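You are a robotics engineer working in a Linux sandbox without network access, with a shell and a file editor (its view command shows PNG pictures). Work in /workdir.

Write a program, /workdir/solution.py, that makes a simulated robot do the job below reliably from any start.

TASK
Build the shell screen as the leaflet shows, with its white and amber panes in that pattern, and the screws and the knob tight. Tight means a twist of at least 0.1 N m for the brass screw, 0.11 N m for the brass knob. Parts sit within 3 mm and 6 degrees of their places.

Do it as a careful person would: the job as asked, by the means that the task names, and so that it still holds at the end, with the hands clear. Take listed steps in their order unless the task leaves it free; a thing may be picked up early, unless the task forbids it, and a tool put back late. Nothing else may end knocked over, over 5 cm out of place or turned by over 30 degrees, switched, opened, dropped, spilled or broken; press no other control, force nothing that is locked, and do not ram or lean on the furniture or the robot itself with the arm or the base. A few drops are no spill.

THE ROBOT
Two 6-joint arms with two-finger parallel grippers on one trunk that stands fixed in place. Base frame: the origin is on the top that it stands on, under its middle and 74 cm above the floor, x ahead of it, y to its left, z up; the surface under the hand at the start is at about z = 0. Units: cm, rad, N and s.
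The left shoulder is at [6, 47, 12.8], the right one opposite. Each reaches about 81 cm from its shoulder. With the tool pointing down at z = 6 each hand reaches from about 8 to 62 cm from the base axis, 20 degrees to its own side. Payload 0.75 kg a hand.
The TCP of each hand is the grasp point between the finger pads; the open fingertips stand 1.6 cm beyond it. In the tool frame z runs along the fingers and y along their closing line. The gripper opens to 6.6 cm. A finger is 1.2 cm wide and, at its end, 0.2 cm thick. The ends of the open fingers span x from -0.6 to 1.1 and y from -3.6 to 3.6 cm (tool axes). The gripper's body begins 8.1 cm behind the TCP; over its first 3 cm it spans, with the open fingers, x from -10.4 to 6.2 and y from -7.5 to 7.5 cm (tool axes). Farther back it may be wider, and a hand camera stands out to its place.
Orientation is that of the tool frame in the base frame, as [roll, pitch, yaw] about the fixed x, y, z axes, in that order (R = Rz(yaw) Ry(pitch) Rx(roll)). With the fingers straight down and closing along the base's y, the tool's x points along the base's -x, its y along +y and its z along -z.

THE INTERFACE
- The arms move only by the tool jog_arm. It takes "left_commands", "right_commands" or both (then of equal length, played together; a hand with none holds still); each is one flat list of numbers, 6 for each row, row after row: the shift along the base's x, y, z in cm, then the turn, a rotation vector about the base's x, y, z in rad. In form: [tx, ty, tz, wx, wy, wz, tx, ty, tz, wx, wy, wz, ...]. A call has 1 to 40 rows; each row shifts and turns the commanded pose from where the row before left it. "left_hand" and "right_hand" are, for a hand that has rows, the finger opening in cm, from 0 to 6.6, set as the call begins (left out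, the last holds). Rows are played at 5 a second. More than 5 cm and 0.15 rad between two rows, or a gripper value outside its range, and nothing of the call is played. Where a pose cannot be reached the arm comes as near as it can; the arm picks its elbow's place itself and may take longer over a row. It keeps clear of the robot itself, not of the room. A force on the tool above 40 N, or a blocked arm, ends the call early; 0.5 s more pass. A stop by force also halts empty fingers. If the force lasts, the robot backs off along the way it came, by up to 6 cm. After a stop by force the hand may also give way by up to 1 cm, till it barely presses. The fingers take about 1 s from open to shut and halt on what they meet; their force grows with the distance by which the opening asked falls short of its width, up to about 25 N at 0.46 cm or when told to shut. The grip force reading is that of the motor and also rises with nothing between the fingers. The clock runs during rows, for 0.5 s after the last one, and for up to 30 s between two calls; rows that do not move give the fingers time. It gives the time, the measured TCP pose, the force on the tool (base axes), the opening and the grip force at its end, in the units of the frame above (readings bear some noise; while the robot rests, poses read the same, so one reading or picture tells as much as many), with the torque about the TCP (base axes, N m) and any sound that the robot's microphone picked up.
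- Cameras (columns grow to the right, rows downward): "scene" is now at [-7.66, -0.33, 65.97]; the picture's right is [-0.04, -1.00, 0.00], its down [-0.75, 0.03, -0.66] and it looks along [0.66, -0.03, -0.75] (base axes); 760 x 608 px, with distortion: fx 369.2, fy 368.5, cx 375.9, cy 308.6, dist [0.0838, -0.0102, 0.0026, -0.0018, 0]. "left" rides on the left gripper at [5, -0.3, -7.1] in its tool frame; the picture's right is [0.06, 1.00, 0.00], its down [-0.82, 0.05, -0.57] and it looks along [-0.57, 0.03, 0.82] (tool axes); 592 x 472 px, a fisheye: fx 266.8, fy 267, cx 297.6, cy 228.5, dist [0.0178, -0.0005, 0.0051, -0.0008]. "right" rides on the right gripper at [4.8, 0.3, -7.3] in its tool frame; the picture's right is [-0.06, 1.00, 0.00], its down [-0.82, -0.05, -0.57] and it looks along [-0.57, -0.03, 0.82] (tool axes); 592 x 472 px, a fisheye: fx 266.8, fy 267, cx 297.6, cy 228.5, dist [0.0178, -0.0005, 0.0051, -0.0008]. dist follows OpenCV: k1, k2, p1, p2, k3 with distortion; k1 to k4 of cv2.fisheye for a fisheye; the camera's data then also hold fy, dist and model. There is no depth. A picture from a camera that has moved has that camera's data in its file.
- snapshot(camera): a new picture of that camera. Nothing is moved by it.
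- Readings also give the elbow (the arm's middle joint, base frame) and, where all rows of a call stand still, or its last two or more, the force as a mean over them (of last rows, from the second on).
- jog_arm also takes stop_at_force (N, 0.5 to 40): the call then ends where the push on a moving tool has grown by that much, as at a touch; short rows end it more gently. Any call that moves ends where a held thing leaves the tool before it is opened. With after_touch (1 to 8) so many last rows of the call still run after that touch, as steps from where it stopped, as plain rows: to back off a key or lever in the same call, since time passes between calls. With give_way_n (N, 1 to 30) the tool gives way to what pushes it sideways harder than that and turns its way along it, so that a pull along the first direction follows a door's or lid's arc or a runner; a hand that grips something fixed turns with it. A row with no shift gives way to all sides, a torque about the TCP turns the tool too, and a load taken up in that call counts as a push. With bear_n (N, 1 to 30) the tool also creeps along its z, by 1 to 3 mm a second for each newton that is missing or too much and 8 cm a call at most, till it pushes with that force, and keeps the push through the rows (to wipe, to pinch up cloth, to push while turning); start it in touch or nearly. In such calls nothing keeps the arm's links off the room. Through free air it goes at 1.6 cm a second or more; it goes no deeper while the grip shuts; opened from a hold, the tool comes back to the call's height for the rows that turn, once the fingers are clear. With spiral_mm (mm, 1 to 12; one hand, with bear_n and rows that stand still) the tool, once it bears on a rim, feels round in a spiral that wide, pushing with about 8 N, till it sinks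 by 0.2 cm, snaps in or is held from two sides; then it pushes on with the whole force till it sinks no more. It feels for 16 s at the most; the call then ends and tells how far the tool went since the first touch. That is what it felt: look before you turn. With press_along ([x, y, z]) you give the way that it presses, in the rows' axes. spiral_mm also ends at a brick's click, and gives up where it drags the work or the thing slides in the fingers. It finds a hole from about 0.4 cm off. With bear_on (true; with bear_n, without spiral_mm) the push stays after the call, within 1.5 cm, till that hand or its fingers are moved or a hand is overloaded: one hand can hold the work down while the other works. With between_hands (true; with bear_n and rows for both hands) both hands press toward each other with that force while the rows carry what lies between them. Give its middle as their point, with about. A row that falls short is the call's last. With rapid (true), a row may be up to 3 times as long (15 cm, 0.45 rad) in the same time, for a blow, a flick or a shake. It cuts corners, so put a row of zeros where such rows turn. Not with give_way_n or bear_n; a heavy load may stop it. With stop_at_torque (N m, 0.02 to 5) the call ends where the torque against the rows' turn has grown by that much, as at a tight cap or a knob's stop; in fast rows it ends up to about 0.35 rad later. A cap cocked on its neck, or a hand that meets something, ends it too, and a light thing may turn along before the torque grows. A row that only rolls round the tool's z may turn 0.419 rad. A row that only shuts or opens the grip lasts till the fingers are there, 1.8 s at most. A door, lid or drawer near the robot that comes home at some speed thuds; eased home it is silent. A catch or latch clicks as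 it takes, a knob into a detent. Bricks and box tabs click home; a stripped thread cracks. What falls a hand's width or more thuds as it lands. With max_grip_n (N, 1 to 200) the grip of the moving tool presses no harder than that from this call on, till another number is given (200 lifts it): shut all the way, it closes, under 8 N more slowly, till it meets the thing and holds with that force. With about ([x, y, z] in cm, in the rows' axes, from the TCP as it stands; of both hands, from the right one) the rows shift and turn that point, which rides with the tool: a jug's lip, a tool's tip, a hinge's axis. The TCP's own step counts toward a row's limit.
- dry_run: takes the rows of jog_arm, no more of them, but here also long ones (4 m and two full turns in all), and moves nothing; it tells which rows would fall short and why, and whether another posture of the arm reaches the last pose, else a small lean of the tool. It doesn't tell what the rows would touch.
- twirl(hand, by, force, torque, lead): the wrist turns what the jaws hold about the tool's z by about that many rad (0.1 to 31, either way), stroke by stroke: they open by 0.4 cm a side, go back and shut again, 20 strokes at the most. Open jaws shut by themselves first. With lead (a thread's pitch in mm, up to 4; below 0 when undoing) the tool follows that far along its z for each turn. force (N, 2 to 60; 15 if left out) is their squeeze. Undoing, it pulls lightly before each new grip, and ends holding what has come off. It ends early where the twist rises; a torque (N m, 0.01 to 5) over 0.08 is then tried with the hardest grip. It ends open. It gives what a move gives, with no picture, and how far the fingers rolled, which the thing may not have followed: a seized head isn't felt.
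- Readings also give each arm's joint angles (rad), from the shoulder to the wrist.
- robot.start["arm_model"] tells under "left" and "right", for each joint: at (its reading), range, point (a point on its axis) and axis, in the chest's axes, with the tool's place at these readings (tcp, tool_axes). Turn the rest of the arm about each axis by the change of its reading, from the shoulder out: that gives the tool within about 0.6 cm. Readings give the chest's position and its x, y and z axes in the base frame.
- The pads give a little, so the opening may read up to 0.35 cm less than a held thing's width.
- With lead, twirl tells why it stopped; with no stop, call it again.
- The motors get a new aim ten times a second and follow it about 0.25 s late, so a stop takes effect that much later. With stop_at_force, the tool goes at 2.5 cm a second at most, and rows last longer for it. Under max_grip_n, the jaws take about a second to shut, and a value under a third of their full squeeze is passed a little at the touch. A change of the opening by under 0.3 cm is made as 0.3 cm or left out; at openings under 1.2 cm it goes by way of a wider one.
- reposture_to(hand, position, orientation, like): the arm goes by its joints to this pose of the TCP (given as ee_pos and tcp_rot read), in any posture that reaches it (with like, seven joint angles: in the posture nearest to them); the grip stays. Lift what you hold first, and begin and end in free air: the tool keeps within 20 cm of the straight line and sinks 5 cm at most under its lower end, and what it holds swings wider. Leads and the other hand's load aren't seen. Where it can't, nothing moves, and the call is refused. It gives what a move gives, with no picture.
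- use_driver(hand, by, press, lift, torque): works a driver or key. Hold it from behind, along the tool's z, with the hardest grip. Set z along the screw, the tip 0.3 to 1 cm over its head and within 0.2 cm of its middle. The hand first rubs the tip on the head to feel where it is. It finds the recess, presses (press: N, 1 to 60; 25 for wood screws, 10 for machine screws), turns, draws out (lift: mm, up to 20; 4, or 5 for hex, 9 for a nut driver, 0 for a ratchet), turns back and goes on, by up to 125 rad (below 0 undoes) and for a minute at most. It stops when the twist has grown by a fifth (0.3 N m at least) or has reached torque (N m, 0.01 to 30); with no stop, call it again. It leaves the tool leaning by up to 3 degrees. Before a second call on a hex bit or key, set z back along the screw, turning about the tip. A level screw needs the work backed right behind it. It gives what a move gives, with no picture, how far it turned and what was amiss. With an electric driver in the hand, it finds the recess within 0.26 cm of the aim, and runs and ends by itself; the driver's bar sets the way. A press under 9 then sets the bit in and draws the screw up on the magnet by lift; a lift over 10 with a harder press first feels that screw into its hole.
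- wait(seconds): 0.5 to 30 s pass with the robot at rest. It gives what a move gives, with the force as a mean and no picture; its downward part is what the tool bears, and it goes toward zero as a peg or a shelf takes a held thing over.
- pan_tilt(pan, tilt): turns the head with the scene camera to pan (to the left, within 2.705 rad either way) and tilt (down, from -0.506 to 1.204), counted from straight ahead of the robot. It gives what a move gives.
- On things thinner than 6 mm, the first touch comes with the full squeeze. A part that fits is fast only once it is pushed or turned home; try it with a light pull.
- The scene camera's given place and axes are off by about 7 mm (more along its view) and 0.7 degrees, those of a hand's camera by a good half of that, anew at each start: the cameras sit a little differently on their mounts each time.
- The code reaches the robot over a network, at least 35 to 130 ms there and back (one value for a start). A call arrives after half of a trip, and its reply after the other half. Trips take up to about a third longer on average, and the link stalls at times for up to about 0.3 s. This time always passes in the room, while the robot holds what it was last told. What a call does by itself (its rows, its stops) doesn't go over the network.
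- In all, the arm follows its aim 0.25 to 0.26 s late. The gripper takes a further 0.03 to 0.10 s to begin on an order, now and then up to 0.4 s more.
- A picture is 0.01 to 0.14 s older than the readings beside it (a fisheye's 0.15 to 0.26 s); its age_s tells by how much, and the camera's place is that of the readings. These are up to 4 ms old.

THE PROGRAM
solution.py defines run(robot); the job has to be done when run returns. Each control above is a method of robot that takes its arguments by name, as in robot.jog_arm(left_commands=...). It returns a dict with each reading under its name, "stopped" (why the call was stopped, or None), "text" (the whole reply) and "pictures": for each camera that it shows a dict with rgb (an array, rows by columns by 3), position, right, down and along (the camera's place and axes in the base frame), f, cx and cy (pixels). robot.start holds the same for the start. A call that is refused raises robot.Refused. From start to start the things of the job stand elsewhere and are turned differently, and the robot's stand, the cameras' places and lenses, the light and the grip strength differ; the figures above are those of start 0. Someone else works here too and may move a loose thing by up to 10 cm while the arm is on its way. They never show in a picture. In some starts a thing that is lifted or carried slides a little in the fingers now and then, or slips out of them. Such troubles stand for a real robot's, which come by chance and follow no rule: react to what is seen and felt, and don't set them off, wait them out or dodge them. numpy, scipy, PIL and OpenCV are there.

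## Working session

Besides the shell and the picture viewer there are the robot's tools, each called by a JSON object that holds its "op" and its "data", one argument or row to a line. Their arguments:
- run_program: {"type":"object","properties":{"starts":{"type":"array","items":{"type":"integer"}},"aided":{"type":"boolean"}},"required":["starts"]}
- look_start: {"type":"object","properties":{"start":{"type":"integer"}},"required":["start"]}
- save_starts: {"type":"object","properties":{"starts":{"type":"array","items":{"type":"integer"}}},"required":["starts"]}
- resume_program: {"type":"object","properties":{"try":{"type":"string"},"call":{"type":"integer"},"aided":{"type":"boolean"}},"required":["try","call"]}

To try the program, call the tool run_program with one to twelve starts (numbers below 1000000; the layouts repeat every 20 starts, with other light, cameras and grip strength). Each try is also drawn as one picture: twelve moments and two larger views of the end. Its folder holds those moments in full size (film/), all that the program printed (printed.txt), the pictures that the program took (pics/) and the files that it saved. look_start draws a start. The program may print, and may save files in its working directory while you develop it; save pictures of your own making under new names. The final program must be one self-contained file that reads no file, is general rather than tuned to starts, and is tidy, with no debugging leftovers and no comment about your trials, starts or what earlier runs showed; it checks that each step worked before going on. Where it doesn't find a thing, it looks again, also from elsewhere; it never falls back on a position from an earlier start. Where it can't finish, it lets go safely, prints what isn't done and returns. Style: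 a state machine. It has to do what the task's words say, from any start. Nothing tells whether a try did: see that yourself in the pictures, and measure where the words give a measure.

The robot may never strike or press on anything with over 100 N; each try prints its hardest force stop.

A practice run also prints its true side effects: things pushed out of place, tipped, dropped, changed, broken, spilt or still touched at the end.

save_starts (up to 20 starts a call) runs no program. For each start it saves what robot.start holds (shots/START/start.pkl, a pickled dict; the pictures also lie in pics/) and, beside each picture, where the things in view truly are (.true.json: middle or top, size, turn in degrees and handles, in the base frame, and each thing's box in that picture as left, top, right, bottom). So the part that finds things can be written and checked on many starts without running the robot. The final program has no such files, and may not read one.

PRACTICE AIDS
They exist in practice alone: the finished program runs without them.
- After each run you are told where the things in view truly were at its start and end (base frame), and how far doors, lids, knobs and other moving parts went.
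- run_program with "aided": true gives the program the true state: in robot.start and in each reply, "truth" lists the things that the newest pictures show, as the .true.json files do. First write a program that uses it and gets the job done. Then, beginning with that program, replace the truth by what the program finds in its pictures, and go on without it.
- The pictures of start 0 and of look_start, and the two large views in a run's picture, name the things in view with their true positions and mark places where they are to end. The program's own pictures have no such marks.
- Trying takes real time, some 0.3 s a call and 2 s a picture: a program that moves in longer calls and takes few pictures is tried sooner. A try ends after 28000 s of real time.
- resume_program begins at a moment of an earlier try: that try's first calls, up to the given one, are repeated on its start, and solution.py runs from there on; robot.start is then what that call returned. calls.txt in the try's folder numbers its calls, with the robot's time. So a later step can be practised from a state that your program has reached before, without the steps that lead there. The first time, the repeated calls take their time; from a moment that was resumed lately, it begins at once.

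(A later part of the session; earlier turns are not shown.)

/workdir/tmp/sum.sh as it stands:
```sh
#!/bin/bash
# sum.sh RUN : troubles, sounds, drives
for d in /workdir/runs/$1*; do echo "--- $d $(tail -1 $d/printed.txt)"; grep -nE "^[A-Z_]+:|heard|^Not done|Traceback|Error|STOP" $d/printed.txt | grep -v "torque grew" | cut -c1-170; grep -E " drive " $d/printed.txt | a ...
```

{"op": "run_program", "data": {
  "starts": [48,49,55,56,58,62]
}}

```text
start 48: the program ran to its end; ended at 1875 s after 842 calls; force stops 0; side effects: none; picture: runs/063_start48/film.png
truly, at the start (base frame, cm): screen frame middle [38.3, -0.4, 8.4], turned 124.0 degrees; white pane middle [22.2, 32.5, 3.4], turned -94.0 degrees; amber pane middle [34.2, 31.7, 3.4], turned -94.0 degrees; white pane middle [26.2, 32.2, 3.4], turned -94.0 degrees; amber pane middle [38.2, 31.4, 3.4], turned -94.0 degrees; white pane middle [30.2, 32.0, 3.4], turned -94.0 degrees; amber pane middle [42.2, 31.2, 3.4], turned -94.0 degrees; grooved post middle [25.4, 21.3, 8.3], turned -94.0 degrees; grooved post middle [37.4, 20.5, 8.3], turned -94.0 degrees; cross bar middle [35.3, -27.6, 1.2], turned -82.0 degrees; cross bar middle [30.5, -27.9, 1.2], turned -91.0 degrees; cross bar middle [25.7, -28.3, 1.2], turned -84.0 degrees; top rail middle [32.8, -20.9, 1.9], turned 4.0 degrees; brass screw middle [43.2, -33.2, 1.4], turned -86.0 degrees; brass screw middle [43.5, -36.7, 1.4], turned -86.0 degrees; brass knob middle [42.3, -27.1, 1.8], turned -86.0 degrees
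truly, at the end (base frame, cm): screen frame middle [22.6, -3.8, 8.4], turned 156.0 degrees; white pane middle [16.5, -1.0, 6.0], turned -24.0 degrees; amber pane middle [28.7, -6.4, 13.6], turned -24.0 degrees; white pane middle [22.6, -3.7, 13.6], turned -24.0 degrees; amber pane middle [16.5, -1.0, 13.6], turned -23.0 degrees; white pane middle [28.7, -6.4, 6.0], turned -24.0 degrees; amber pane middle [22.6, -3.7, 6.0], turned -24.0 degrees; grooved post middle [19.6, -2.4, 8.9], turned -24.0 degrees; grooved post middle [25.7, -5.1, 8.9], turned -24.0 degrees; cross bar middle [22.6, -3.7, 9.8], turned 156.0 degrees; cross bar middle [16.5, -1.0, 9.8], turned 156.0 degrees; cross bar middle [28.8, -6.4, 9.8], turned 156.0 degrees; top rail middle [22.7, -3.7, 17.6], turned -24.0 degrees; brass screw middle [13.0, 0.5, 17.2], turned 20.0 degrees; brass screw middle [32.3, -8.0, 17.2], turned 10.0 degrees; brass knob middle [22.7, -3.7, 19.2], turned -134.0 degrees
 [-0.4, -0.6, 0.4] w 4.11 
   #823 grip (0,) w 2.52 force 32.6
   #824 dip 0.60 (22.90,-3.73,20.17|-0.0,-0.1,-133.3) F [-1.3, -1.9, 5.3]
   #825 roll (2.85, 0.2) {'stop_at_torque': 0.14} -> False at 2.85 Tz 0.041 (22.99,-3.84,20.03|0.5,0.1,-99.4) w 2.52 
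   #826 grip (4.0600000000000005,) w 4.01 force 0.1
   #827 dip -0.40 (22.89,-3.87,20.17|0.3,-0.1,-99.4) F [-1.6, -0.6, -2.4]
   #828 roll (-2.85, 0.4) {} -> False at -2.85 Tz 0.010 (22.92,-3.92,20.13|-0.0,-0.1,-133.1) w 4.01 []
   #829 fit 34 score 0.72 at (23.02,-3.70,-0.02|-0.1,-0.1,-23.5) moved [0.02 0.02 -0.00|-0.0 -0.0 0.0] sd [0.02 0.01 0.01|0.0 0.1 0.0]
   #830 right -> (22.94,-3.73,20.11|0.0,-0.0,-133.1) err [0.08 0.03 -0.23|-0.2 0.0 -0.0] F [2.1, 5.6, 1.4] w 4.01 
   #831 right -> (22.94,-3.73,20.11|0.0,-0.0,-133.1) err [-0.02 0.05 -0.14|-0.2 -0.0 -0.0] F [3.0, 7.3, 2.1] w 4.01 
   #832 right -> (22.94,-3.73,20.11|0.0,-0.0,-133.1) err [0.04 -0.03 0.09|0.1 -0.2 0.0] F [3.6, 7.5, 3.0] w 4.01 
   #833 grip (0,) w 2.52 force 32.6
   #834 dip 0.60 (22.87,-3.76,20.21|-0.0,0.0,-133.2) F [-0.5, 0.6, 3.3]
   #835 jog_arm STOP stopped in row 12 (right hand): the torque grew by the amount asked; the commanded pose is now the measured on 
   #835 roll (2.85, 0.2) {'stop_at_torque': 0.14} -> True at -0.75 Tz -0.237 (22.93,-3.44,20.17|-0.4,-1.1,106.6) w 2.52 
   #836 jog_arm STOP stopped in row 3 (right hand): the torque grew by the amount asked; the commanded pose is now the measured one 
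   #836 roll (2.85, 0.1) {'stop_at_torque': 0.14} -> True at -0.69 Tz -0.216 (22.95,-3.46,20.17|-0.3,-1.1,103.3) w 2.52 
   #837 grip (4.0600000000000005,) w 4.01 force 0.1
   #838 dip -0.40 (22.99,-3.43,20.20|-0.4,-1.1,104.2) F [3.8, 9.9, 3.9]
   #839 right -> (22.99,-3.43,23.20|-0.4,-1.1,104.2) err [-0.07 -0.17 0.05|-0.3 0.0 0.0] F [0.3, -0.5, -1.7] w 4.01 
== #839 t=1864 CHECK step 17 knob frame (23.01,-3.69,-0.02|-0.1,-0.1,-23.5)
   #840 right -> (23.10,-3.69,23.41|-0.1,-0.1,-23.5) err [-0.06 -0.06 0.03|0.0 0.2 1.0] F [-0.1, -0.9, -1.0] w 4.01 
   #841 fit 34 score 0.91 at (23.03,-3.65,-0.05|-0.1,-0.1,-23.6) moved [-0.00 0.05 -0.03|-0.0 0.0 -0.0] sd [0.04 0.01 0.02|0.0 0.1 0.0]
   #841 fit KNOB score 1.00 at (23.01,-3.62,17.80|-0.1,-0.1,-23.6) moved [-0.02 -0.00 -0.01|-0.0 -0.1 -0.0] sd [0.05 0.02 0.10|0.5 1.1 0.6]
   #842 right -> (22.00,-31.00,26.00|0.0,-0.0,34.4) err [0.00 0.07 0.25|0.4 -0.4 0.6] F [4.3, 2.2, 4.6] w 4.01 
== #842 t=1875 FINISH step 18 knob frame (23.03,-3.66,-0.02|-0.1,-0.1,-23.6)
calls 842 real 2564

start 49: the program ran to its end; ended at 1863 s after 871 calls; force stops 0; side effects: none; picture: runs/063_start49/film.png
truly, at the start (base frame, cm): screen frame middle [37.0, -6.8, 8.4], turned 56.0 degrees; white pane middle [22.3, 25.8, 3.4], turned -90.0 degrees; amber pane middle [34.3, 25.8, 3.4], turned -90.0 degrees; white pane middle [26.3, 25.8, 3.4], turned -90.0 degrees; amber pane middle [38.3, 25.8, 3.4], turned -90.0 degrees; white pane middle [30.3, 25.8, 3.4], turned -90.0 degrees; amber pane middle [42.3, 25.8, 3.4], turned -90.0 degrees; grooved post middle [26.3, 14.8, 8.3], turned -90.0 degrees; grooved post middle [38.3, 14.8, 8.3], turned -90.0 degrees; cross bar middle [35.0, -34.8, 1.2], turned -88.0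 degrees; cross bar middle [30.2, -34.7, 1.2], turned -97.0 degrees; cross bar middle [25.4, -34.6, 1.2], turned -90.0 degrees; top rail middle [33.1, -28.0, 1.9], turned -2.0 degrees; brass screw middle [42.3, -41.2, 1.4], turned -92.0 degrees; brass screw middle [42.2, -44.7, 1.4], turned -92.0 degrees; brass knob middle [42.0, -35.0, 1.8], turned -92.0 degrees
truly, at the end (base frame, cm): screen frame middle [23.7, -3.6, 8.4], turned -15.0 degrees; white pane middle [30.2, -5.3, 6.0], turned -15.0 degrees; amber pane middle [30.2, -5.3, 13.6], turned -15.0 degrees; white pane middle [17.3, -1.9, 6.0], turned -15.0 degrees; amber pane middle [17.3, -1.9, 13.6], turned -14.0 degrees; white pane middle [23.8, -3.7, 13.6], turned -15.0 degrees; amber pane middle [23.8, -3.6, 6.0], turned -15.0 degrees; grooved post middle [20.5, -2.8, 8.9], turned -15.0 degrees; grooved post middle [27.0, -4.5, 8.9], turned -15.0 degrees; cross bar middle [30.3, -5.3, 9.8], turned 165.0 degrees; cross bar middle [23.8, -3.6, 9.8], turned 165.0 degrees; cross bar middle [17.3, -1.9, 9.8], turned 165.0 degrees; top rail middle [23.7, -3.6, 17.6], turned -15.0 degrees; brass screw middle [13.6, -0.9, 17.2], turned 40.0 degrees; brass screw middle [33.9, -6.3, 17.2], turned 39.0 degrees; brass knob middle [23.7, -3.6, 19.2], turned -119.0 degrees
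 w 4.02 []
   #852 fit 34 score 0.79 at (23.05,-3.73,-0.03|-0.0,0.1,-15.0) moved [-0.01 0.01 0.00|0.0 0.0 0.0] sd [0.01 0.01 0.01|0.0 0.1 0.0]
   #853 right -> (23.03,-3.82,20.09|0.0,-0.0,-126.2) err [-0.03 -0.04 0.09|-0.1 -0.1 0.1] F [-1.5, -3.7, -3.2] w 4.02 
   #854 grip (0,) w 2.52 force 32.1
   #855 dip 0.60 (22.84,-3.71,20.17|-0.1,-0.0,-126.0) F [-3.0, -3.0, 0.0]
   #856 roll (2.85, 0.2) {'stop_at_torque': 0.14} -> False at 2.84 Tz 0.034 (22.86,-3.80,20.08|0.1,-0.1,-92.0) w 2.52 
   #857 grip (4.0600000000000005,) w 4.02 force 0.0
   #858 dip -0.40 (22.94,-3.94,20.44|0.3,0.2,-92.3) F [-0.2, -3.7, -5.2]
   #859 roll (-2.85, 0.4) {} -> False at -2.85 Tz -0.035 (23.02,-3.99,20.52|0.2,0.3,-126.4) w 4.02 []
   #860 fit 34 score 0.78 at (23.05,-3.74,-0.05|-0.1,0.1,-15.1) moved [-0.00 -0.00 -0.02|-0.0 0.0 -0.0] sd [0.01 0.01 0.01|0.0 0.1 0.0]
   #861 right -> (23.03,-3.82,20.09|0.0,-0.0,-126.4) err [-0.06 -0.02 0.04|-0.3 0.0 0.2] F [-1.3, -5.3, -4.5] w 4.02 
   #862 grip (0,) w 2.5 force 32.0
   #863 dip 0.60 (22.85,-3.69,20.11|-0.1,-0.1,-126.1) F [-1.4, -1.2, 1.2]
   #864 jog_arm STOP stopped in row 12 (right hand): the torque grew by the amount asked; the commanded pose is now the measured on 
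   #864 roll (2.85, 0.2) {'stop_at_torque': 0.14} -> True at -0.67 Tz -0.235 (22.85,-3.70,20.08|0.1,-0.0,108.9) w 2.46 
   #865 jog_arm STOP stopped in row 3 (right hand): the torque grew by the amount asked; the commanded pose is now the measured one 
   #865 roll (2.85, 0.1) {'stop_at_torque': 0.14} -> True at -0.60 Tz -0.219 (22.85,-3.69,20.08|0.0,0.0,105.4) w 2.46 
   #866 grip (4.0600000000000005,) w 4.06 force 0.0
   #867 dip -0.40 (22.85,-3.69,20.08|-0.0,-0.1,106.3) F [5.0, 11.3, 4.4]
   #868 right -> (22.85,-3.69,23.08|-0.0,-0.1,106.3) err [-0.07 -0.23 0.15|0.0 0.0 0.0] F [-4.5, -9.5, -6.6] w 4.06 
== #868 t=1852 CHECK step 17 knob frame (23.06,-3.74,-0.04|-0.0,0.1,-15.1)
   #869 right -> (23.20,-3.76,23.39|-0.0,0.1,-15.1) err [-0.00 -0.04 -0.07|0.4 0.1 1.1] F [0.3, 0.9, -0.1] w 4.06 
   #870 fit 34 score 0.89 at (22.89,-3.72,-0.05|-0.1,0.2,-15.1) moved [-0.17 -0.02 -0.01|-0.0 0.1 -0.1] sd [0.05 0.01 0.02|0.0 0.1 0.0]
   #870 fit KNOB score 1.00 at (22.89,-3.69,17.80|-0.1,-0.3,-15.2) moved [-0.11 0.00 0.01|-0.0 -0.3 -0.0] sd [0.03 0.01 0.08|0.5 1.0 0.6]
   #871 right -> (22.00,-31.00,26.00|0.0,-0.0,34.4) err [0.07 0.01 0.10|0.2 -0.3 0.6] F [2.8, 1.5, 1.7] w 4.06 
== #871 t=1862 FINISH step 18 knob frame (22.96,-3.73,-0.04|-0.0,0.1,-15.1)
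calls 871 real 2623

start 55: the program ran to its end; ended at 1917 s after 902 calls; force stops 0; side effects: none; picture: runs/063_start55/film.png
truly, at the start (base frame, cm): screen frame middle [30.6, -4.6, 8.4], turned 153.0 degrees; white pane middle [21.8, 32.6, 3.4], turned -102.0 degrees; amber pane middle [33.6, 30.1, 3.4], turned -102.0 degrees; white pane middle [25.7, 31.8, 3.4], turned -102.0 degrees; amber pane middle [37.5, 29.3, 3.4], turned -102.0 degrees; white pane middle [29.6, 30.9, 3.4], turned -102.0 degrees; amber pane middle [41.4, 28.4, 3.4], turned -102.0 degrees; grooved post middle [23.4, 21.0, 8.3], turned -102.0 degrees; grooved post middle [35.1, 18.5, 8.3], turned -102.0 degrees; cross bar middle [35.4, -32.3, 1.2], turned -88.0 degrees; cross bar middle [30.6, -32.1, 1.2], turned -97.0 degrees; cross bar middle [25.8, -31.9, 1.2], turned -90.0 degrees; top rail middle [33.6, -25.4, 1.9], turned -2.0 degrees; brass screw middle [42.6, -38.8, 1.4], turned -92.0 degrees; brass screw middle [42.4, -42.3, 1.4], turned -92.0 degrees; brass knob middle [42.3, -32.6, 1.8], turned -92.0 degrees
truly, at the end (base frame, cm): screen frame middle [24.8, -3.4, 8.4], turned 165.0 degrees; white pane middle [24.8, -3.3, 13.6], turned -15.0 degrees; amber pane middle [31.2, -5.1, 13.6], turned -16.0 degrees; white pane middle [18.3, -1.6, 6.0], turned -15.0 degrees; amber pane middle [18.4, -1.6, 13.6], turned -14.0 degrees; white pane middle [31.2, -5.1, 6.0], turned -15.0 degrees; amber pane middle [24.8, -3.4, 6.0], turned -15.0 degrees; grooved post middle [28.0, -4.2, 8.9], turned -15.0 degrees; grooved post middle [21.5, -2.5, 8.9], turned -15.0 degrees; cross bar middle [31.2, -5.1, 9.8], turned 164.0 degrees; cross bar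 middle [18.4, -1.6, 9.8], turned 166.0 degrees; cross bar middle [24.8, -3.4, 9.8], turned 165.0 degrees; top rail middle [24.8, -3.3, 17.6], turned -15.0 degrees; brass screw middle [14.6, -0.6, 17.2], turned 37.0 degrees; brass screw middle [35.0, -6.1, 17.2], turned 37.0 degrees; brass knob middle [24.8, -3.3, 19.2], turned -129.0 degrees
.0 0.0] F [-3.7, -9.6, -4.8] w 4.11 
   #883 grip (0,) w 2.52 force 33.1
   #884 dip 0.60 (24.22,-2.99,20.24|-0.2,0.5,-131.3) F [3.7, 10.4, 10.9]
   #885 roll (2.85, 0.2) {'stop_at_torque': 0.14} -> False at 2.84 Tz 0.027 (24.08,-3.12,20.18|0.3,0.2,-97.1) w 2.48 
   #886 grip (4.0600000000000005,) w 4.07 force 0.0
   #887 dip -0.40 (24.20,-3.18,20.40|0.3,0.4,-97.4) F [1.8, 5.0, 1.2]
   #888 roll (-2.85, 0.4) {} -> False at -2.84 Tz -0.017 (24.28,-3.25,20.49|0.0,0.5,-131.5) w 4.07 []
   #889 fit 34 score 0.82 at (24.32,-2.98,0.01|0.0,-0.0,-14.5) moved [-0.03 0.07 0.02|0.0 -0.0 -0.3] sd [0.01 0.01 0.01|0.0 0.1 0.0]
   #890 right -> (24.24,-3.06,20.12|0.0,-0.0,-131.5) err [-0.15 0.00 -0.05|-0.1 -0.1 -0.0] F [-3.2, -8.2, -5.9] w 4.07 
   #891 right -> (24.24,-3.06,20.12|0.0,-0.0,-131.5) err [0.04 0.08 0.15|0.4 -0.2 -0.0] F [3.8, 8.3, 4.4] w 4.07 
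   #892 right -> (24.24,-3.06,20.12|0.0,-0.0,-131.5) err [0.02 0.04 -0.10|0.0 0.0 -0.0] F [4.0, 10.6, 4.6] w 4.07 
   #893 grip (0,) w 2.52 force 32.8
   #894 dip 0.60 (24.20,-3.01,20.03|-0.0,0.0,-131.5) F [-1.7, -3.7, 0.0]
   #895 jog_arm STOP stopped in row 11 (right hand): the torque grew by the amount asked; the commanded pose is now the measured on 
   #895 roll (2.85, 0.2) {'stop_at_torque': 0.14} -> True at -0.94 Tz -0.091 (24.19,-3.11,20.01|0.1,-0.3,119.2) w 2.52 
   #896 jog_arm STOP stopped in row 2 (right hand): the torque grew by the amount asked; the commanded pose is now the measured one 
   #896 roll (2.85, 0.1) {'stop_at_torque': 0.14} -> True at -0.93 Tz -0.061 (24.27,-3.19,20.02|0.2,-0.2,118.4) w 2.48 
   #897 grip (4.0600000000000005,) w 4.07 force 0.1
   #898 dip -0.40 (24.23,-3.13,20.08|-0.1,-0.4,119.0) F [0.2, 0.4, -1.4]
   #899 right -> (24.23,-3.13,23.08|-0.1,-0.4,119.0) err [-0.08 -0.15 0.48|0.3 -0.1 -0.1] F [-5.2, -13.2, -7.3] w 4.07 
== #899 t=1906 CHECK step 17 knob frame (24.30,-2.98,-0.01|-0.0,0.0,-14.5)
   #900 right -> (24.41,-3.01,23.42|-0.0,0.0,-14.5) err [0.08 0.12 -0.46|0.7 -0.0 0.8] F [5.3, 12.7, 6.3] w 4.07 
   #901 fit 34 score 0.88 at (24.15,-2.99,-0.09|0.1,0.1,-14.4) moved [-0.15 -0.04 -0.08|0.1 0.0 0.0] sd [0.04 0.01 0.02|0.0 0.1 0.1]
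   #901 fit KNOB score 1.00 at (24.15,-3.08,17.70|-0.0,-0.0,-14.4) moved [-0.02 -0.01 -0.12|0.0 -0.0 -0.0] sd [0.05 0.01 0.08|0.5 1.1 0.6]
   #902 right -> (22.00,-31.00,26.00|0.0,-0.0,34.4) err [0.09 0.19 0.07|0.6 -0.3 0.6] F [-0.5, 2.9, 2.2] w 4.07 
== #902 t=1917 FINISH step 18 knob frame (24.16,-3.08,-0.01|-0.0,0.0,-14.4)
calls 902 real 2712

start 56: the program ran to its end; ended at 1938 s after 926 calls; force stops 0; side effects: none; picture: runs/063_start56/film.png
truly, at the start (base frame, cm): screen frame middle [30.6, -2.3, 8.4], turned 47.0 degrees; white pane middle [22.9, 29.3, 3.4], turned -84.0 degrees; amber pane middle [34.8, 30.6, 3.4], turned -84.0 degrees; white pane middle [26.8, 29.7, 3.4], turned -84.0 degrees; amber pane middle [38.8, 31.0, 3.4], turned -84.0 degrees; white pane middle [30.8, 30.2, 3.4], turned -84.0 degrees; amber pane middle [42.7, 31.5, 3.4], turned -84.0 degrees; grooved post middle [28.1, 18.8, 8.3], turned -84.0 degrees; grooved post middle [40.0, 20.1, 8.3], turned -84.0 degrees; cross bar middle [34.6, -28.2, 1.2], turned -88.0 degrees; cross bar middle [29.8, -28.0, 1.2], turned -97.0 degrees; cross bar middle [25.0, -27.9, 1.2], turned -90.0 degrees; top rail middle [32.8, -21.3, 1.9], turned -2.0 degrees; brass screw middle [41.9, -34.6, 1.4], turned -92.0 degrees; brass screw middle [41.8, -38.1, 1.4], turned -92.0 degrees; brass knob middle [41.6, -28.4, 1.8], turned -92.0 degrees
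truly, at the end (base frame, cm): screen frame middle [23.8, -3.0, 8.4], turned -16.0 degrees; white pane middle [30.2, -4.8, 6.0], turned -17.0 degrees; amber pane middle [30.2, -4.8, 13.6], turned -16.0 degrees; white pane middle [17.4, -1.2, 6.0], turned -16.0 degrees; amber pane middle [17.4, -1.2, 13.6], turned -16.0 degrees; white pane middle [23.8, -3.1, 13.6], turned -16.0 degrees; amber pane middle [23.8, -3.0, 6.0], turned -16.0 degrees; grooved post middle [20.6, -2.1, 8.9], turned -16.0 degrees; grooved post middle [27.0, -4.0, 8.9], turned -16.0 degrees; cross bar middle [30.2, -4.8, 9.8], turned 164.0 degrees; cross bar middle [23.8, -3.0, 9.8], turned 164.0 degrees; cross bar middle [17.4, -1.2, 9.8], turned 164.0 degrees; top rail middle [23.8, -3.1, 17.6], turned -16.0 degrees; brass screw middle [13.6, -0.1, 17.2], turned 29.0 degrees; brass screw middle [33.9, -6.0, 17.2], turned 31.0 degrees; brass knob middle [23.8, -3.1, 19.2], turned -144.0 degrees
0.2,-0.1,-128.7) F [-2.3, -3.9, -0.8]
   #908 roll (2.85, 0.2) {'stop_at_torque': 0.14} -> False at 2.84 Tz 0.053 (23.04,-3.30,19.97|0.2,-0.1,-94.7) w 2.52 
   #909 grip (4.0600000000000005,) w 4.01 force 0.0
   #910 dip -0.40 (23.08,-3.43,20.41|0.4,0.1,-95.0) F [0.3, 1.8, -0.8]
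   #911 roll (-2.85, 0.4) {} -> False at -2.85 Tz -0.012 (23.09,-3.47,20.33|0.0,0.3,-128.9) w 4.01 []
   #912 fit 34 score 0.81 at (23.15,-3.20,-0.02|0.0,0.1,-15.6) moved [0.00 0.01 -0.00|-0.0 0.0 -0.0] sd [0.02 0.01 0.01|0.0 0.1 0.0]
   #913 right -> (23.10,-3.29,20.11|0.0,-0.0,-128.9) err [-0.05 -0.18 0.18|0.0 -0.0 -0.0] F [-2.3, -3.6, -4.0] w 4.01 
   #914 right -> (23.10,-3.29,20.11|0.0,-0.0,-128.9) err [-0.03 -0.11 0.31|0.1 -0.1 -0.0] F [1.0, 2.1, 1.4] w 4.01 
   #915 right -> (23.10,-3.29,20.11|0.0,-0.0,-128.9) err [-0.08 -0.12 0.13|-0.1 0.0 0.1] F [-2.5, -5.2, -3.6] w 4.01 
   #916 right -> (23.10,-3.29,20.11|0.0,-0.0,-128.9) err [-0.02 0.01 0.05|0.0 -0.0 0.1] F [-0.1, 0.0, -0.9] w 4.01 
   #917 grip (0,) w 2.53 force 29.2
   #918 dip 0.60 (23.04,-3.26,20.15|-0.1,0.0,-128.8) F [-1.4, -4.6, -0.2]
   #919 jog_arm STOP stopped in row 14 (right hand): the torque grew by the amount asked; the commanded pose is now the measured on 
   #919 roll (2.85, 0.2) {'stop_at_torque': 0.14} -> True at -0.45 Tz -0.248 (23.04,-3.24,20.11|-0.0,-0.7,94.1) w 2.52 
   #920 jog_arm STOP stopped in row 4 (right hand): the torque grew by the amount asked; the commanded pose is now the measured one 
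   #920 roll (2.85, 0.1) {'stop_at_torque': 0.14} -> True at -0.24 Tz -0.230 (23.06,-3.24,20.10|0.2,-0.8,82.0) w 2.47 
   #921 grip (4.0600000000000005,) w 4.06 force 0.1
   #922 dip -0.40 (23.07,-3.30,20.00|0.3,-0.7,82.8) F [0.3, 1.2, -0.9]
   #923 right -> (23.07,-3.30,23.00|0.3,-0.7,82.8) err [-0.01 -0.09 0.06|0.2 -0.1 0.0] F [0.4, -0.2, -1.2] w 4.06 
== #923 t=1928 CHECK step 17 knob frame (23.15,-3.20,-0.02|0.0,0.1,-15.6)
   #924 right -> (23.27,-3.25,23.41|0.0,0.1,-15.6) err [0.10 0.01 0.04|0.3 0.1 0.6] F [-2.3, -3.9, -3.5] w 4.06 
   #925 fit 34 score 0.89 at (22.99,-3.23,-0.05|0.0,0.1,-15.6) moved [-0.15 -0.08 -0.03|-0.0 0.1 0.1] sd [0.04 0.01 0.02|0.0 0.1 0.0]
   #925 fit KNOB score 1.00 at (23.07,-3.27,17.77|0.0,0.1,-15.6) moved [0.00 0.00 -0.04|-0.0 0.0 -0.0] sd [0.05 0.02 0.10|0.5 1.1 0.6]
   #926 right -> (22.00,-31.00,26.00|0.0,-0.0,34.4) err [0.00 -0.09 0.04|0.0 0.0 0.5] F [2.2, 1.1, 2.5] w 4.06 
== #926 t=1938 FINISH step 18 knob frame (23.06,-3.25,-0.02|0.1,0.1,-15.6)
calls 926 real 2778

start 58: the program ran to its end; ended at 2079 s after 960 calls; force stops 0; side effects: none; picture: runs/063_start58/film.png
truly, at the start (base frame, cm): screen frame middle [30.3, -0.3, 8.4], turned 29.0 degrees; white pane middle [22.1, 30.1, 3.4], turned -90.0 degrees; amber pane middle [34.1, 30.0, 3.4], turned -90.0 degrees; white pane middle [26.1, 30.1, 3.4], turned -90.0 degrees; amber pane middle [38.1, 30.0, 3.4], turned -90.0 degrees; white pane middle [30.1, 30.0, 3.4], turned -90.0 degrees; amber pane middle [42.1, 30.0, 3.4], turned -90.0 degrees; grooved post middle [26.0, 19.1, 8.3], turned -90.0 degrees; grooved post middle [38.0, 19.0, 8.3], turned -90.0 degrees; cross bar middle [35.0, -26.5, 1.2], turned -97.0 degrees; cross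 bar middle [30.3, -25.6, 1.2], turned -106.0 degrees; cross bar middle [25.5, -24.7, 1.2], turned -99.0 degrees; top rail middle [34.3, -19.5, 1.9], turned -11.0 degrees; brass screw middle [41.1, -34.1, 1.4], turned -101.0 degrees; brass screw middle [40.5, -37.5, 1.4], turned -101.0 degrees; brass knob middle [41.8, -27.9, 1.8], turned -101.0 degrees
truly, at the end (base frame, cm): screen frame middle [22.8, -4.0, 8.4], turned -21.0 degrees; white pane middle [22.9, -4.0, 13.6], turned -21.0 degrees; amber pane middle [29.1, -6.4, 13.6], turned -22.0 degrees; white pane middle [29.1, -6.4, 6.0], turned -21.0 degrees; amber pane middle [16.7, -1.6, 13.6], turned -21.0 degrees; white pane middle [16.7, -1.6, 6.0], turned -21.0 degrees; amber pane middle [22.9, -4.0, 6.0], turned -21.0 degrees; grooved post middle [19.8, -2.8, 8.9], turned -21.0 degrees; grooved post middle [26.0, -5.2, 8.9], turned -21.0 degrees; cross bar middle [29.1, -6.4, 9.8], turned 158.0 degrees; cross bar middle [22.8, -4.0, 9.8], turned 159.0 degrees; cross bar middle [16.7, -1.6, 9.8], turned 159.0 degrees; top rail middle [22.9, -3.9, 17.6], turned -21.0 degrees; brass screw middle [32.7, -7.8, 17.2], turned 14.0 degrees; brass screw middle [13.0, -0.2, 17.2], turned 17.0 degrees; brass knob middle [22.9, -3.9, 19.2], turned 147.0 degrees
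0.04|-0.1 -0.2 0.3] F [0.7, 0.5, -0.1] w 4.03 
   #941 grip (0,) w 2.49 force 30.0
   #942 dip 0.60 (22.93,-3.40,20.10|0.0,-0.1,-131.4) F [-5.9, -10.9, -0.2]
   #943 roll (2.85, 0.2) {'stop_at_torque': 0.14} -> False at 2.84 Tz 0.051 (22.93,-3.43,20.01|0.4,0.1,-97.2) w 2.46 
   #944 grip (4.0600000000000005,) w 4.07 force 0.0
   #945 dip -0.40 (23.02,-3.52,20.53|0.5,0.4,-97.7) F [5.0, 11.6, 3.9]
   #946 roll (-2.85, 0.4) {} -> False at -2.84 Tz -0.059 (23.07,-3.66,20.52|0.2,0.3,-132.1) w 4.07 []
   #947 fit 34 score 0.84 at (23.12,-3.42,0.00|0.0,0.1,-19.9) moved [-0.00 0.01 -0.00|0.0 0.0 -0.0] sd [0.01 0.01 0.01|0.0 0.1 0.0]
   #948 right -> (23.07,-3.51,20.14|0.0,-0.0,-132.1) err [-0.06 0.00 0.18|-0.0 -0.1 0.1] F [-4.2, -9.1, -5.8] w 4.07 
   #949 right -> (23.07,-3.51,20.14|0.0,-0.0,-132.1) err [-0.04 0.04 0.20|0.2 -0.1 0.1] F [0.2, -0.5, 0.5] w 4.07 
   #950 right -> (23.07,-3.51,20.14|0.0,-0.0,-132.1) err [-0.03 0.06 -0.04|0.1 -0.0 0.1] F [-2.5, -4.1, -2.9] w 4.07 
   #951 grip (0,) w 2.46 force 30.0
   #952 dip 0.60 (22.96,-3.44,20.11|-0.1,0.1,-131.9) F [-1.5, -3.3, 1.4]
   #953 jog_arm STOP stopped in row 18 (right hand): the torque grew by the amount asked; the commanded pose is now the measured on 
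   #953 roll (2.85, 0.2) {'stop_at_torque': 0.14} -> True at 0.37 Tz -0.211 (22.93,-3.46,20.03|0.4,-0.3,44.2) w 2.46 
   #954 jog_arm STOP stopped in row 3 (right hand): the torque grew by the amount asked; the commanded pose is now the measured one 
   #954 roll (2.85, 0.1) {'stop_at_torque': 0.14} -> True at 0.42 Tz -0.131 (22.89,-3.49,20.04|0.4,-0.2,41.3) w 2.46 
   #955 grip (4.0600000000000005,) w 4.07 force 0.1
   #956 dip -0.40 (22.89,-3.50,20.25|0.7,-0.4,41.9) F [2.1, 3.7, 2.0]
   #957 right -> (22.89,-3.50,23.25|0.7,-0.4,41.9) err [0.06 -0.02 -0.16|-0.0 -0.1 -0.0] F [-1.7, -2.1, -3.0] w 4.07 
== #957 t=2070 CHECK step 17 knob frame (23.13,-3.42,0.01|0.0,0.1,-19.9)
   #958 right -> (23.24,-3.47,23.44|0.0,0.1,-19.9) err [0.01 0.06 -0.01|0.2 0.2 0.7] F [2.6, 4.5, 1.8] w 4.07 
   #959 fit 34 score 0.89 at (23.01,-3.36,-0.02|0.0,0.1,-20.5) moved [-0.13 0.02 -0.02|-0.0 0.1 -0.6] sd [0.04 0.01 0.02|0.0 0.1 0.0]
   #959 fit KNOB score 1.00 at (23.05,-3.40,17.72|0.1,-0.0,-20.5) moved [-0.02 -0.00 -0.12|0.0 -0.1 -0.0] sd [0.05 0.01 0.09|0.5 1.1 0.6]
   #960 right -> (22.00,-31.00,26.00|0.0,-0.0,34.4) err [-0.00 -0.05 0.10|-0.1 -0.5 0.4] F [2.7, 1.3, 2.8] w 4.07 
== #960 t=2079 FINISH step 18 knob frame (23.05,-3.39,0.01|0.0,0.1,-20.5)
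calls 960 real 2904

start 62: the program ran to its end; ended at 1986 s after 911 calls; force stops 0; side effects: none; picture: runs/063_start62/film.png
truly, at the start (base frame, cm): screen frame middle [34.7, 3.8, 8.4], turned -155.0 degrees; white pane middle [24.2, 35.4, 3.4], turned -99.0 degrees; amber pane middle [36.0, 33.5, 3.4], turned -99.0 degrees; white pane middle [28.1, 34.7, 3.4], turned -99.0 degrees; amber pane middle [40.0, 32.8, 3.4], turned -99.0 degrees; white pane middle [32.1, 34.1, 3.4], turned -99.0 degrees; amber pane middle [43.9, 32.2, 3.4], turned -99.0 degrees; grooved post middle [26.4, 23.9, 8.3], turned -99.0 degrees; grooved post middle [38.2, 22.0, 8.3], turned -99.0 degrees; cross bar middle [35.3, -21.6, 1.2], turned -90.0 degrees; cross bar middle [30.6, -21.2, 1.2], turned -99.0 degrees; cross bar middle [25.8, -20.8, 1.2], turned -92.0 degrees; top rail middle [33.9, -14.6, 1.9], turned -4.0 degrees; brass screw middle [42.3, -28.3, 1.4], turned -94.0 degrees; brass screw middle [42.1, -31.8, 1.4], turned -94.0 degrees; brass knob middle [42.3, -22.1, 1.8], turned -94.0 degrees
truly, at the end (base frame, cm): screen frame middle [22.8, -3.8, 8.4], turned 163.0 degrees; white pane middle [22.9, -3.9, 13.6], turned -17.0 degrees; amber pane middle [22.9, -3.9, 6.0], turned -17.0 degrees; white pane middle [29.2, -5.7, 6.0], turned -18.0 degrees; amber pane middle [16.5, -1.9, 13.6], turned -16.0 degrees; white pane middle [16.5, -1.9, 6.0], turned -16.0 degrees; amber pane middle [29.2, -5.8, 13.6], turned -17.0 degrees; grooved post middle [19.7, -2.9, 8.9], turned -17.0 degrees; grooved post middle [26.0, -4.8, 8.9], turned -17.0 degrees; cross bar middle [22.9, -3.9, 9.8], turned 163.0 degrees; cross bar middle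 [29.2, -5.7, 9.8], turned 163.0 degrees; cross bar middle [16.5, -1.9, 9.8], turned 164.0 degrees; top rail middle [22.9, -3.8, 17.6], turned -17.0 degrees; brass screw middle [32.9, -6.9, 17.2], turned 41.0 degrees; brass screw middle [12.7, -0.8, 17.2], turned 1.0 degrees; brass knob middle [42.1, -23.6, 1.8], turned -93.0 degrees
wdriver frame (22.97,-4.00,0.00|0.0,-0.0,-17.5)
   #891 left -> (32.89,-7.13,23.43|0.0,-0.0,-17.5) err [-10.93 37.91 2.17|-0.7 0.2 -16.3] F [0.4, -1.1, 0.0] w 6.57 
PARK: the left arm cannot reach that far
== #891 t=1930 RECOVER step 15 screwdriver frame (22.97,-4.00,0.00|0.0,-0.0,-17.5)
   #892 grip (0,) w 2.88 force 29.2
   #893 grip (6.6,) w 6.57 force 0.0
== #894 t=1935 PARK step 15 screwdriver frame (22.97,-4.00,0.00|0.0,-0.0,-17.5)
   #894 left -> (32.89,-7.13,23.43|0.0,-0.0,-17.5) err [-10.92 37.92 2.17|-0.7 0.1 -16.2] F [0.6, 0.3, 1.3] w 6.57 
PARK: the left arm cannot reach that far
== #894 t=1935 RECOVER step 15 screwdriver frame (22.97,-4.00,0.00|0.0,-0.0,-17.5)
   #895 grip (0,) w 2.88 force 28.9
   #896 grip (6.6,) w 6.57 force 0.1
== #897 t=1940 PARK step 15 screwdriver frame (22.97,-4.01,0.00|0.0,-0.0,-17.5)
   #897 left -> (32.89,-7.13,23.43|0.0,-0.0,-17.5) err [-10.91 37.92 2.17|-0.7 0.1 -16.2] F [0.3, -0.5, 0.5] w 6.57 
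PARK: the left arm cannot reach that far
== #897 t=1940 RECOVER step 15 screwdriver frame (22.97,-4.01,0.00|0.0,-0.0,-17.5)
   #898 grip (0,) w 2.88 force 29.0
   #899 grip (6.6,) w 6.57 force 0.2
== #900 t=1945 PARK step 15 screwdriver frame (22.98,-4.00,0.00|0.0,-0.0,-17.5)
   #900 left -> (32.90,-7.13,23.43|0.0,-0.0,-17.5) err [-10.92 37.92 2.17|-0.6 0.0 -16.2] F [0.7, 0.0, -0.4] w 6.57 
PARK: the left arm cannot reach that far
== #900 t=1945 GIVE_UP step 15 screwdriver frame (22.98,-4.00,0.00|0.0,-0.0,-17.5)
   #901 grip (0,) w 2.88 force 29.2
   #902 grip (6.6,) w 6.57 force 0.0
   #904 right -> (31.66,-29.82,9.12|0.0,22.5,173.5) err [0.12 0.10 0.05|0.8 -0.6 -0.2] F [-1.4, -1.1, -1.7] w 2.85 
   #905 right -> (31.66,-29.82,7.02|0.0,22.5,173.5) err [0.04 0.05 -0.09|0.0 0.1 0.3] F [-0.1, 1.3, -1.4] w 2.85 
   #906 grip (0, 12) w 2.88 force 14.4
   #907 right -> (31.66,-29.82,6.12|0.0,22.5,173.5) err [0.16 0.02 0.12|0.1 -0.2 -0.1] F [4.4, 2.6, -0.2] w 2.88 T
   #908 right -> (27.44,-29.34,2.30|0.0,0.0,173.5) err [0.03 -0.02 -0.07|0.2 -0.1 0.3] F [-0.9, 0.0, -1.7] w 2.82 T
   #909 grip (4.8,) w 4.83 force 0.2
   #910 right -> (27.51,-29.40,8.24|-0.1,0.2,173.8) err [-0.19 -0.08 -0.26|-0.2 0.3 0.0] F [-2.1, -0.1, -3.3] w 4.83 
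== #910 t=1978 FINISH step 15 screwdriver frame (22.98,-4.00,0.00|0.0,-0.0,-17.5)
   #911 right -> (22.00,-31.00,26.00|0.0,-0.0,34.4) err [0.01 -0.18 0.09|0.7 -0.3 0.4] F [1.4, 2.6, 2.3] w 4.83 
Not done: tighten a screw with the screwdriver, put back the screwdriver, fit the knob
calls 911 real 2835
```

```bash
cd /workdir && tmp/sum.sh 063 && grep -n "^==" runs/063_start62/printed.txt | tail -50 | head -34
```

```text
--- /workdir/runs/063_start48 calls 842 real 2564
#701:True #703:True #720:True #722:True 
--- /workdir/runs/063_start49 calls 871 real 2623
#747:True #749:True #764:True #766:True 
--- /workdir/runs/063_start55 calls 902 real 2712
#730:True #732:True #751:False #772:True #774:True 
--- /workdir/runs/063_start56 calls 926 real 2778
#748:False #760:False #771:True #773:True #786:True #788:True 
--- /workdir/runs/063_start58 calls 960 real 2904
915:FASTEN: something is under the right hand
931:   #638 jog_arm STOP stopped in row 21 (right hand): the held thing left the tool; the commanded pose is now the measured one 
941:FASTEN: something is under the right hand
956:FASTEN: the fingers missed the screw
969:   #669 jog_arm STOP stopped in row 14 (right hand): the held thing left the tool; the commanded pose is now the measured one 
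#746:True #748:True #768:False #781:True #783:True 
--- /workdir/runs/063_start62 calls 911 real 2835
1253:TIGHTEN: the screwdriver has tilted in the fingers
1408:TIGHTEN: the screwdriver has tilted in the fingers
1416:PARK: the left arm cannot reach that far
1422:PARK: the left arm cannot reach that far
1428:PARK: the left arm cannot reach that far
1434:PARK: the left arm cannot reach that far
1440:PARK: the left arm cannot reach that far
1446:PARK: the left arm cannot reach that far
1452:PARK: the left arm cannot reach that far
1465:Not done: tighten a screw with the screwdriver, put back the screwdriver, fit the knob
#718:True #720:True #746:False #763:False #785:False #832:False #846:False #859:False 
718:== #453 t=903 CHECK step 10 amber pane frame (22.85,2.83,-0.00|-0.0,0.0,15.7)
723:== #456 t=912 PARK step 11 top rail frame (22.83,2.80,-0.00|-0.0,0.0,15.6)
735:== #467 t=940 FIND step 11 top rail frame (23.43,-2.50,0.00|-0.0,0.0,-12.4)
738:== #471 t=946 GRASP step 11 top rail frame (23.43,-2.50,0.00|-0.0,0.0,-12.4)
749:== #480 t=960 CARRY step 11 top rail frame (23.43,-2.50,0.00|-0.0,0.0,-12.4)
758:== #484 t=968 INSERT step 11 top rail frame (23.40,-2.69,0.00|-0.1,0.0,-12.3)
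777:== #495 t=984 CHECK step 11 top rail frame (23.45,-2.66,-0.00|-0.1,0.0,-12.3)
783:== #499 t=995 PARK step 12 screw frame (23.43,-2.69,-0.00|-0.1,0.0,-12.3)
784:== #499 t=995 FIND step 12 screw frame (23.43,-2.69,-0.00|-0.1,0.0,-12.3)
788:== #503 t=1000 GRASP step 12 screw frame (23.43,-2.69,-0.00|-0.1,0.0,-12.3)
798:== #510 t=1011 CARRY step 12 screw frame (23.43,-2.69,-0.00|-0.1,0.0,-12.3)
807:== #514 t=1022 INSERT step 12 screw frame (23.48,-2.64,-0.00|-0.1,-0.0,-12.5)
828:== #523 t=1034 FASTEN step 12 screw frame (23.48,-2.61,0.00|-0.1,-0.0,-12.6)
885:== #577 t=1186 CHECK step 12 screw frame (22.86,-2.48,0.00|-0.1,-0.0,-10.8)
890:== #580 t=1195 PARK step 13 screw frame (22.79,-2.55,0.00|-0.1,-0.0,-10.5)
891:== #580 t=1195 FIND step 13 screw frame (22.79,-2.55,0.00|-0.1,-0.0,-10.5)
895:== #584 t=1200 GRASP step 13 screw frame (22.79,-2.55,0.00|-0.1,-0.0,-10.5)
905:== #591 t=1211 CARRY step 13 screw frame (22.79,-2.55,0.00|-0.1,-0.0,-10.5)
914:== #595 t=1221 INSERT step 13 screw frame (22.67,-2.50,0.00|-0.1,-0.0,-10.5)
933:== #609 t=1241 FASTEN step 13 screw frame (22.77,-2.45,0.00|-0.1,0.0,-10.2)
993:== #666 t=1406 CHECK step 13 screw frame (22.61,-2.58,0.00|-0.1,0.0,-10.5)
998:== #669 t=1415 PARK step 14 screwdriver frame (22.80,-2.70,0.00|-0.1,0.0,-11.2)
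999:== #669 t=1415 FIND step 14 screwdriver frame (22.80,-2.70,0.00|-0.1,0.0,-11.2)
1003:== #673 t=1424 GRASP step 14 screwdriver frame (22.80,-2.70,0.00|-0.1,0.0,-11.2)
1026:== #680 t=1435 STAND_UP step 14 screwdriver frame (22.80,-2.70,0.00|-0.1,0.0,-11.2)
1087:== #706 t=1496 CARRY step 14 screwdriver frame (22.80,-2.70,0.00|-0.1,0.0,-11.2)
1110:== #710 t=1508 TIGHTEN step 14 screwdriver frame (23.00,-2.86,0.01|-0.1,-0.0,-11.3)
1142:== #721 t=1530 CARRY step 15 screwdriver frame (23.03,-2.83,0.00|-0.1,-0.0,-11.4)
1152:== #725 t=1537 TIGHTEN step 15 screwdriver frame (22.90,-2.77,0.00|-0.1,-0.0,-11.4)
1254:== #801 t=1706 RECOVER step 15 screwdriver frame (22.89,-3.04,0.00|-0.1,-0.0,-12.7)
1259:== #806 t=1723 PARK step 15 screwdriver frame (23.03,-2.98,-0.00|0.0,-0.0,-12.4)
1260:== #806 t=1723 STAND_UP step 15 screwdriver frame (23.03,-2.98,-0.00|0.0,-0.0,-12.4)
1297:== #814 t=1745 CARRY step 15 screwdriver frame (23.03,-2.98,-0.00|0.0,-0.0,-12.4)
1320:== #818 t=1757 TIGHTEN step 15 screwdriver frame (22.96,-3.00,-0.00|-0.0,-0.0,-12.6)
```

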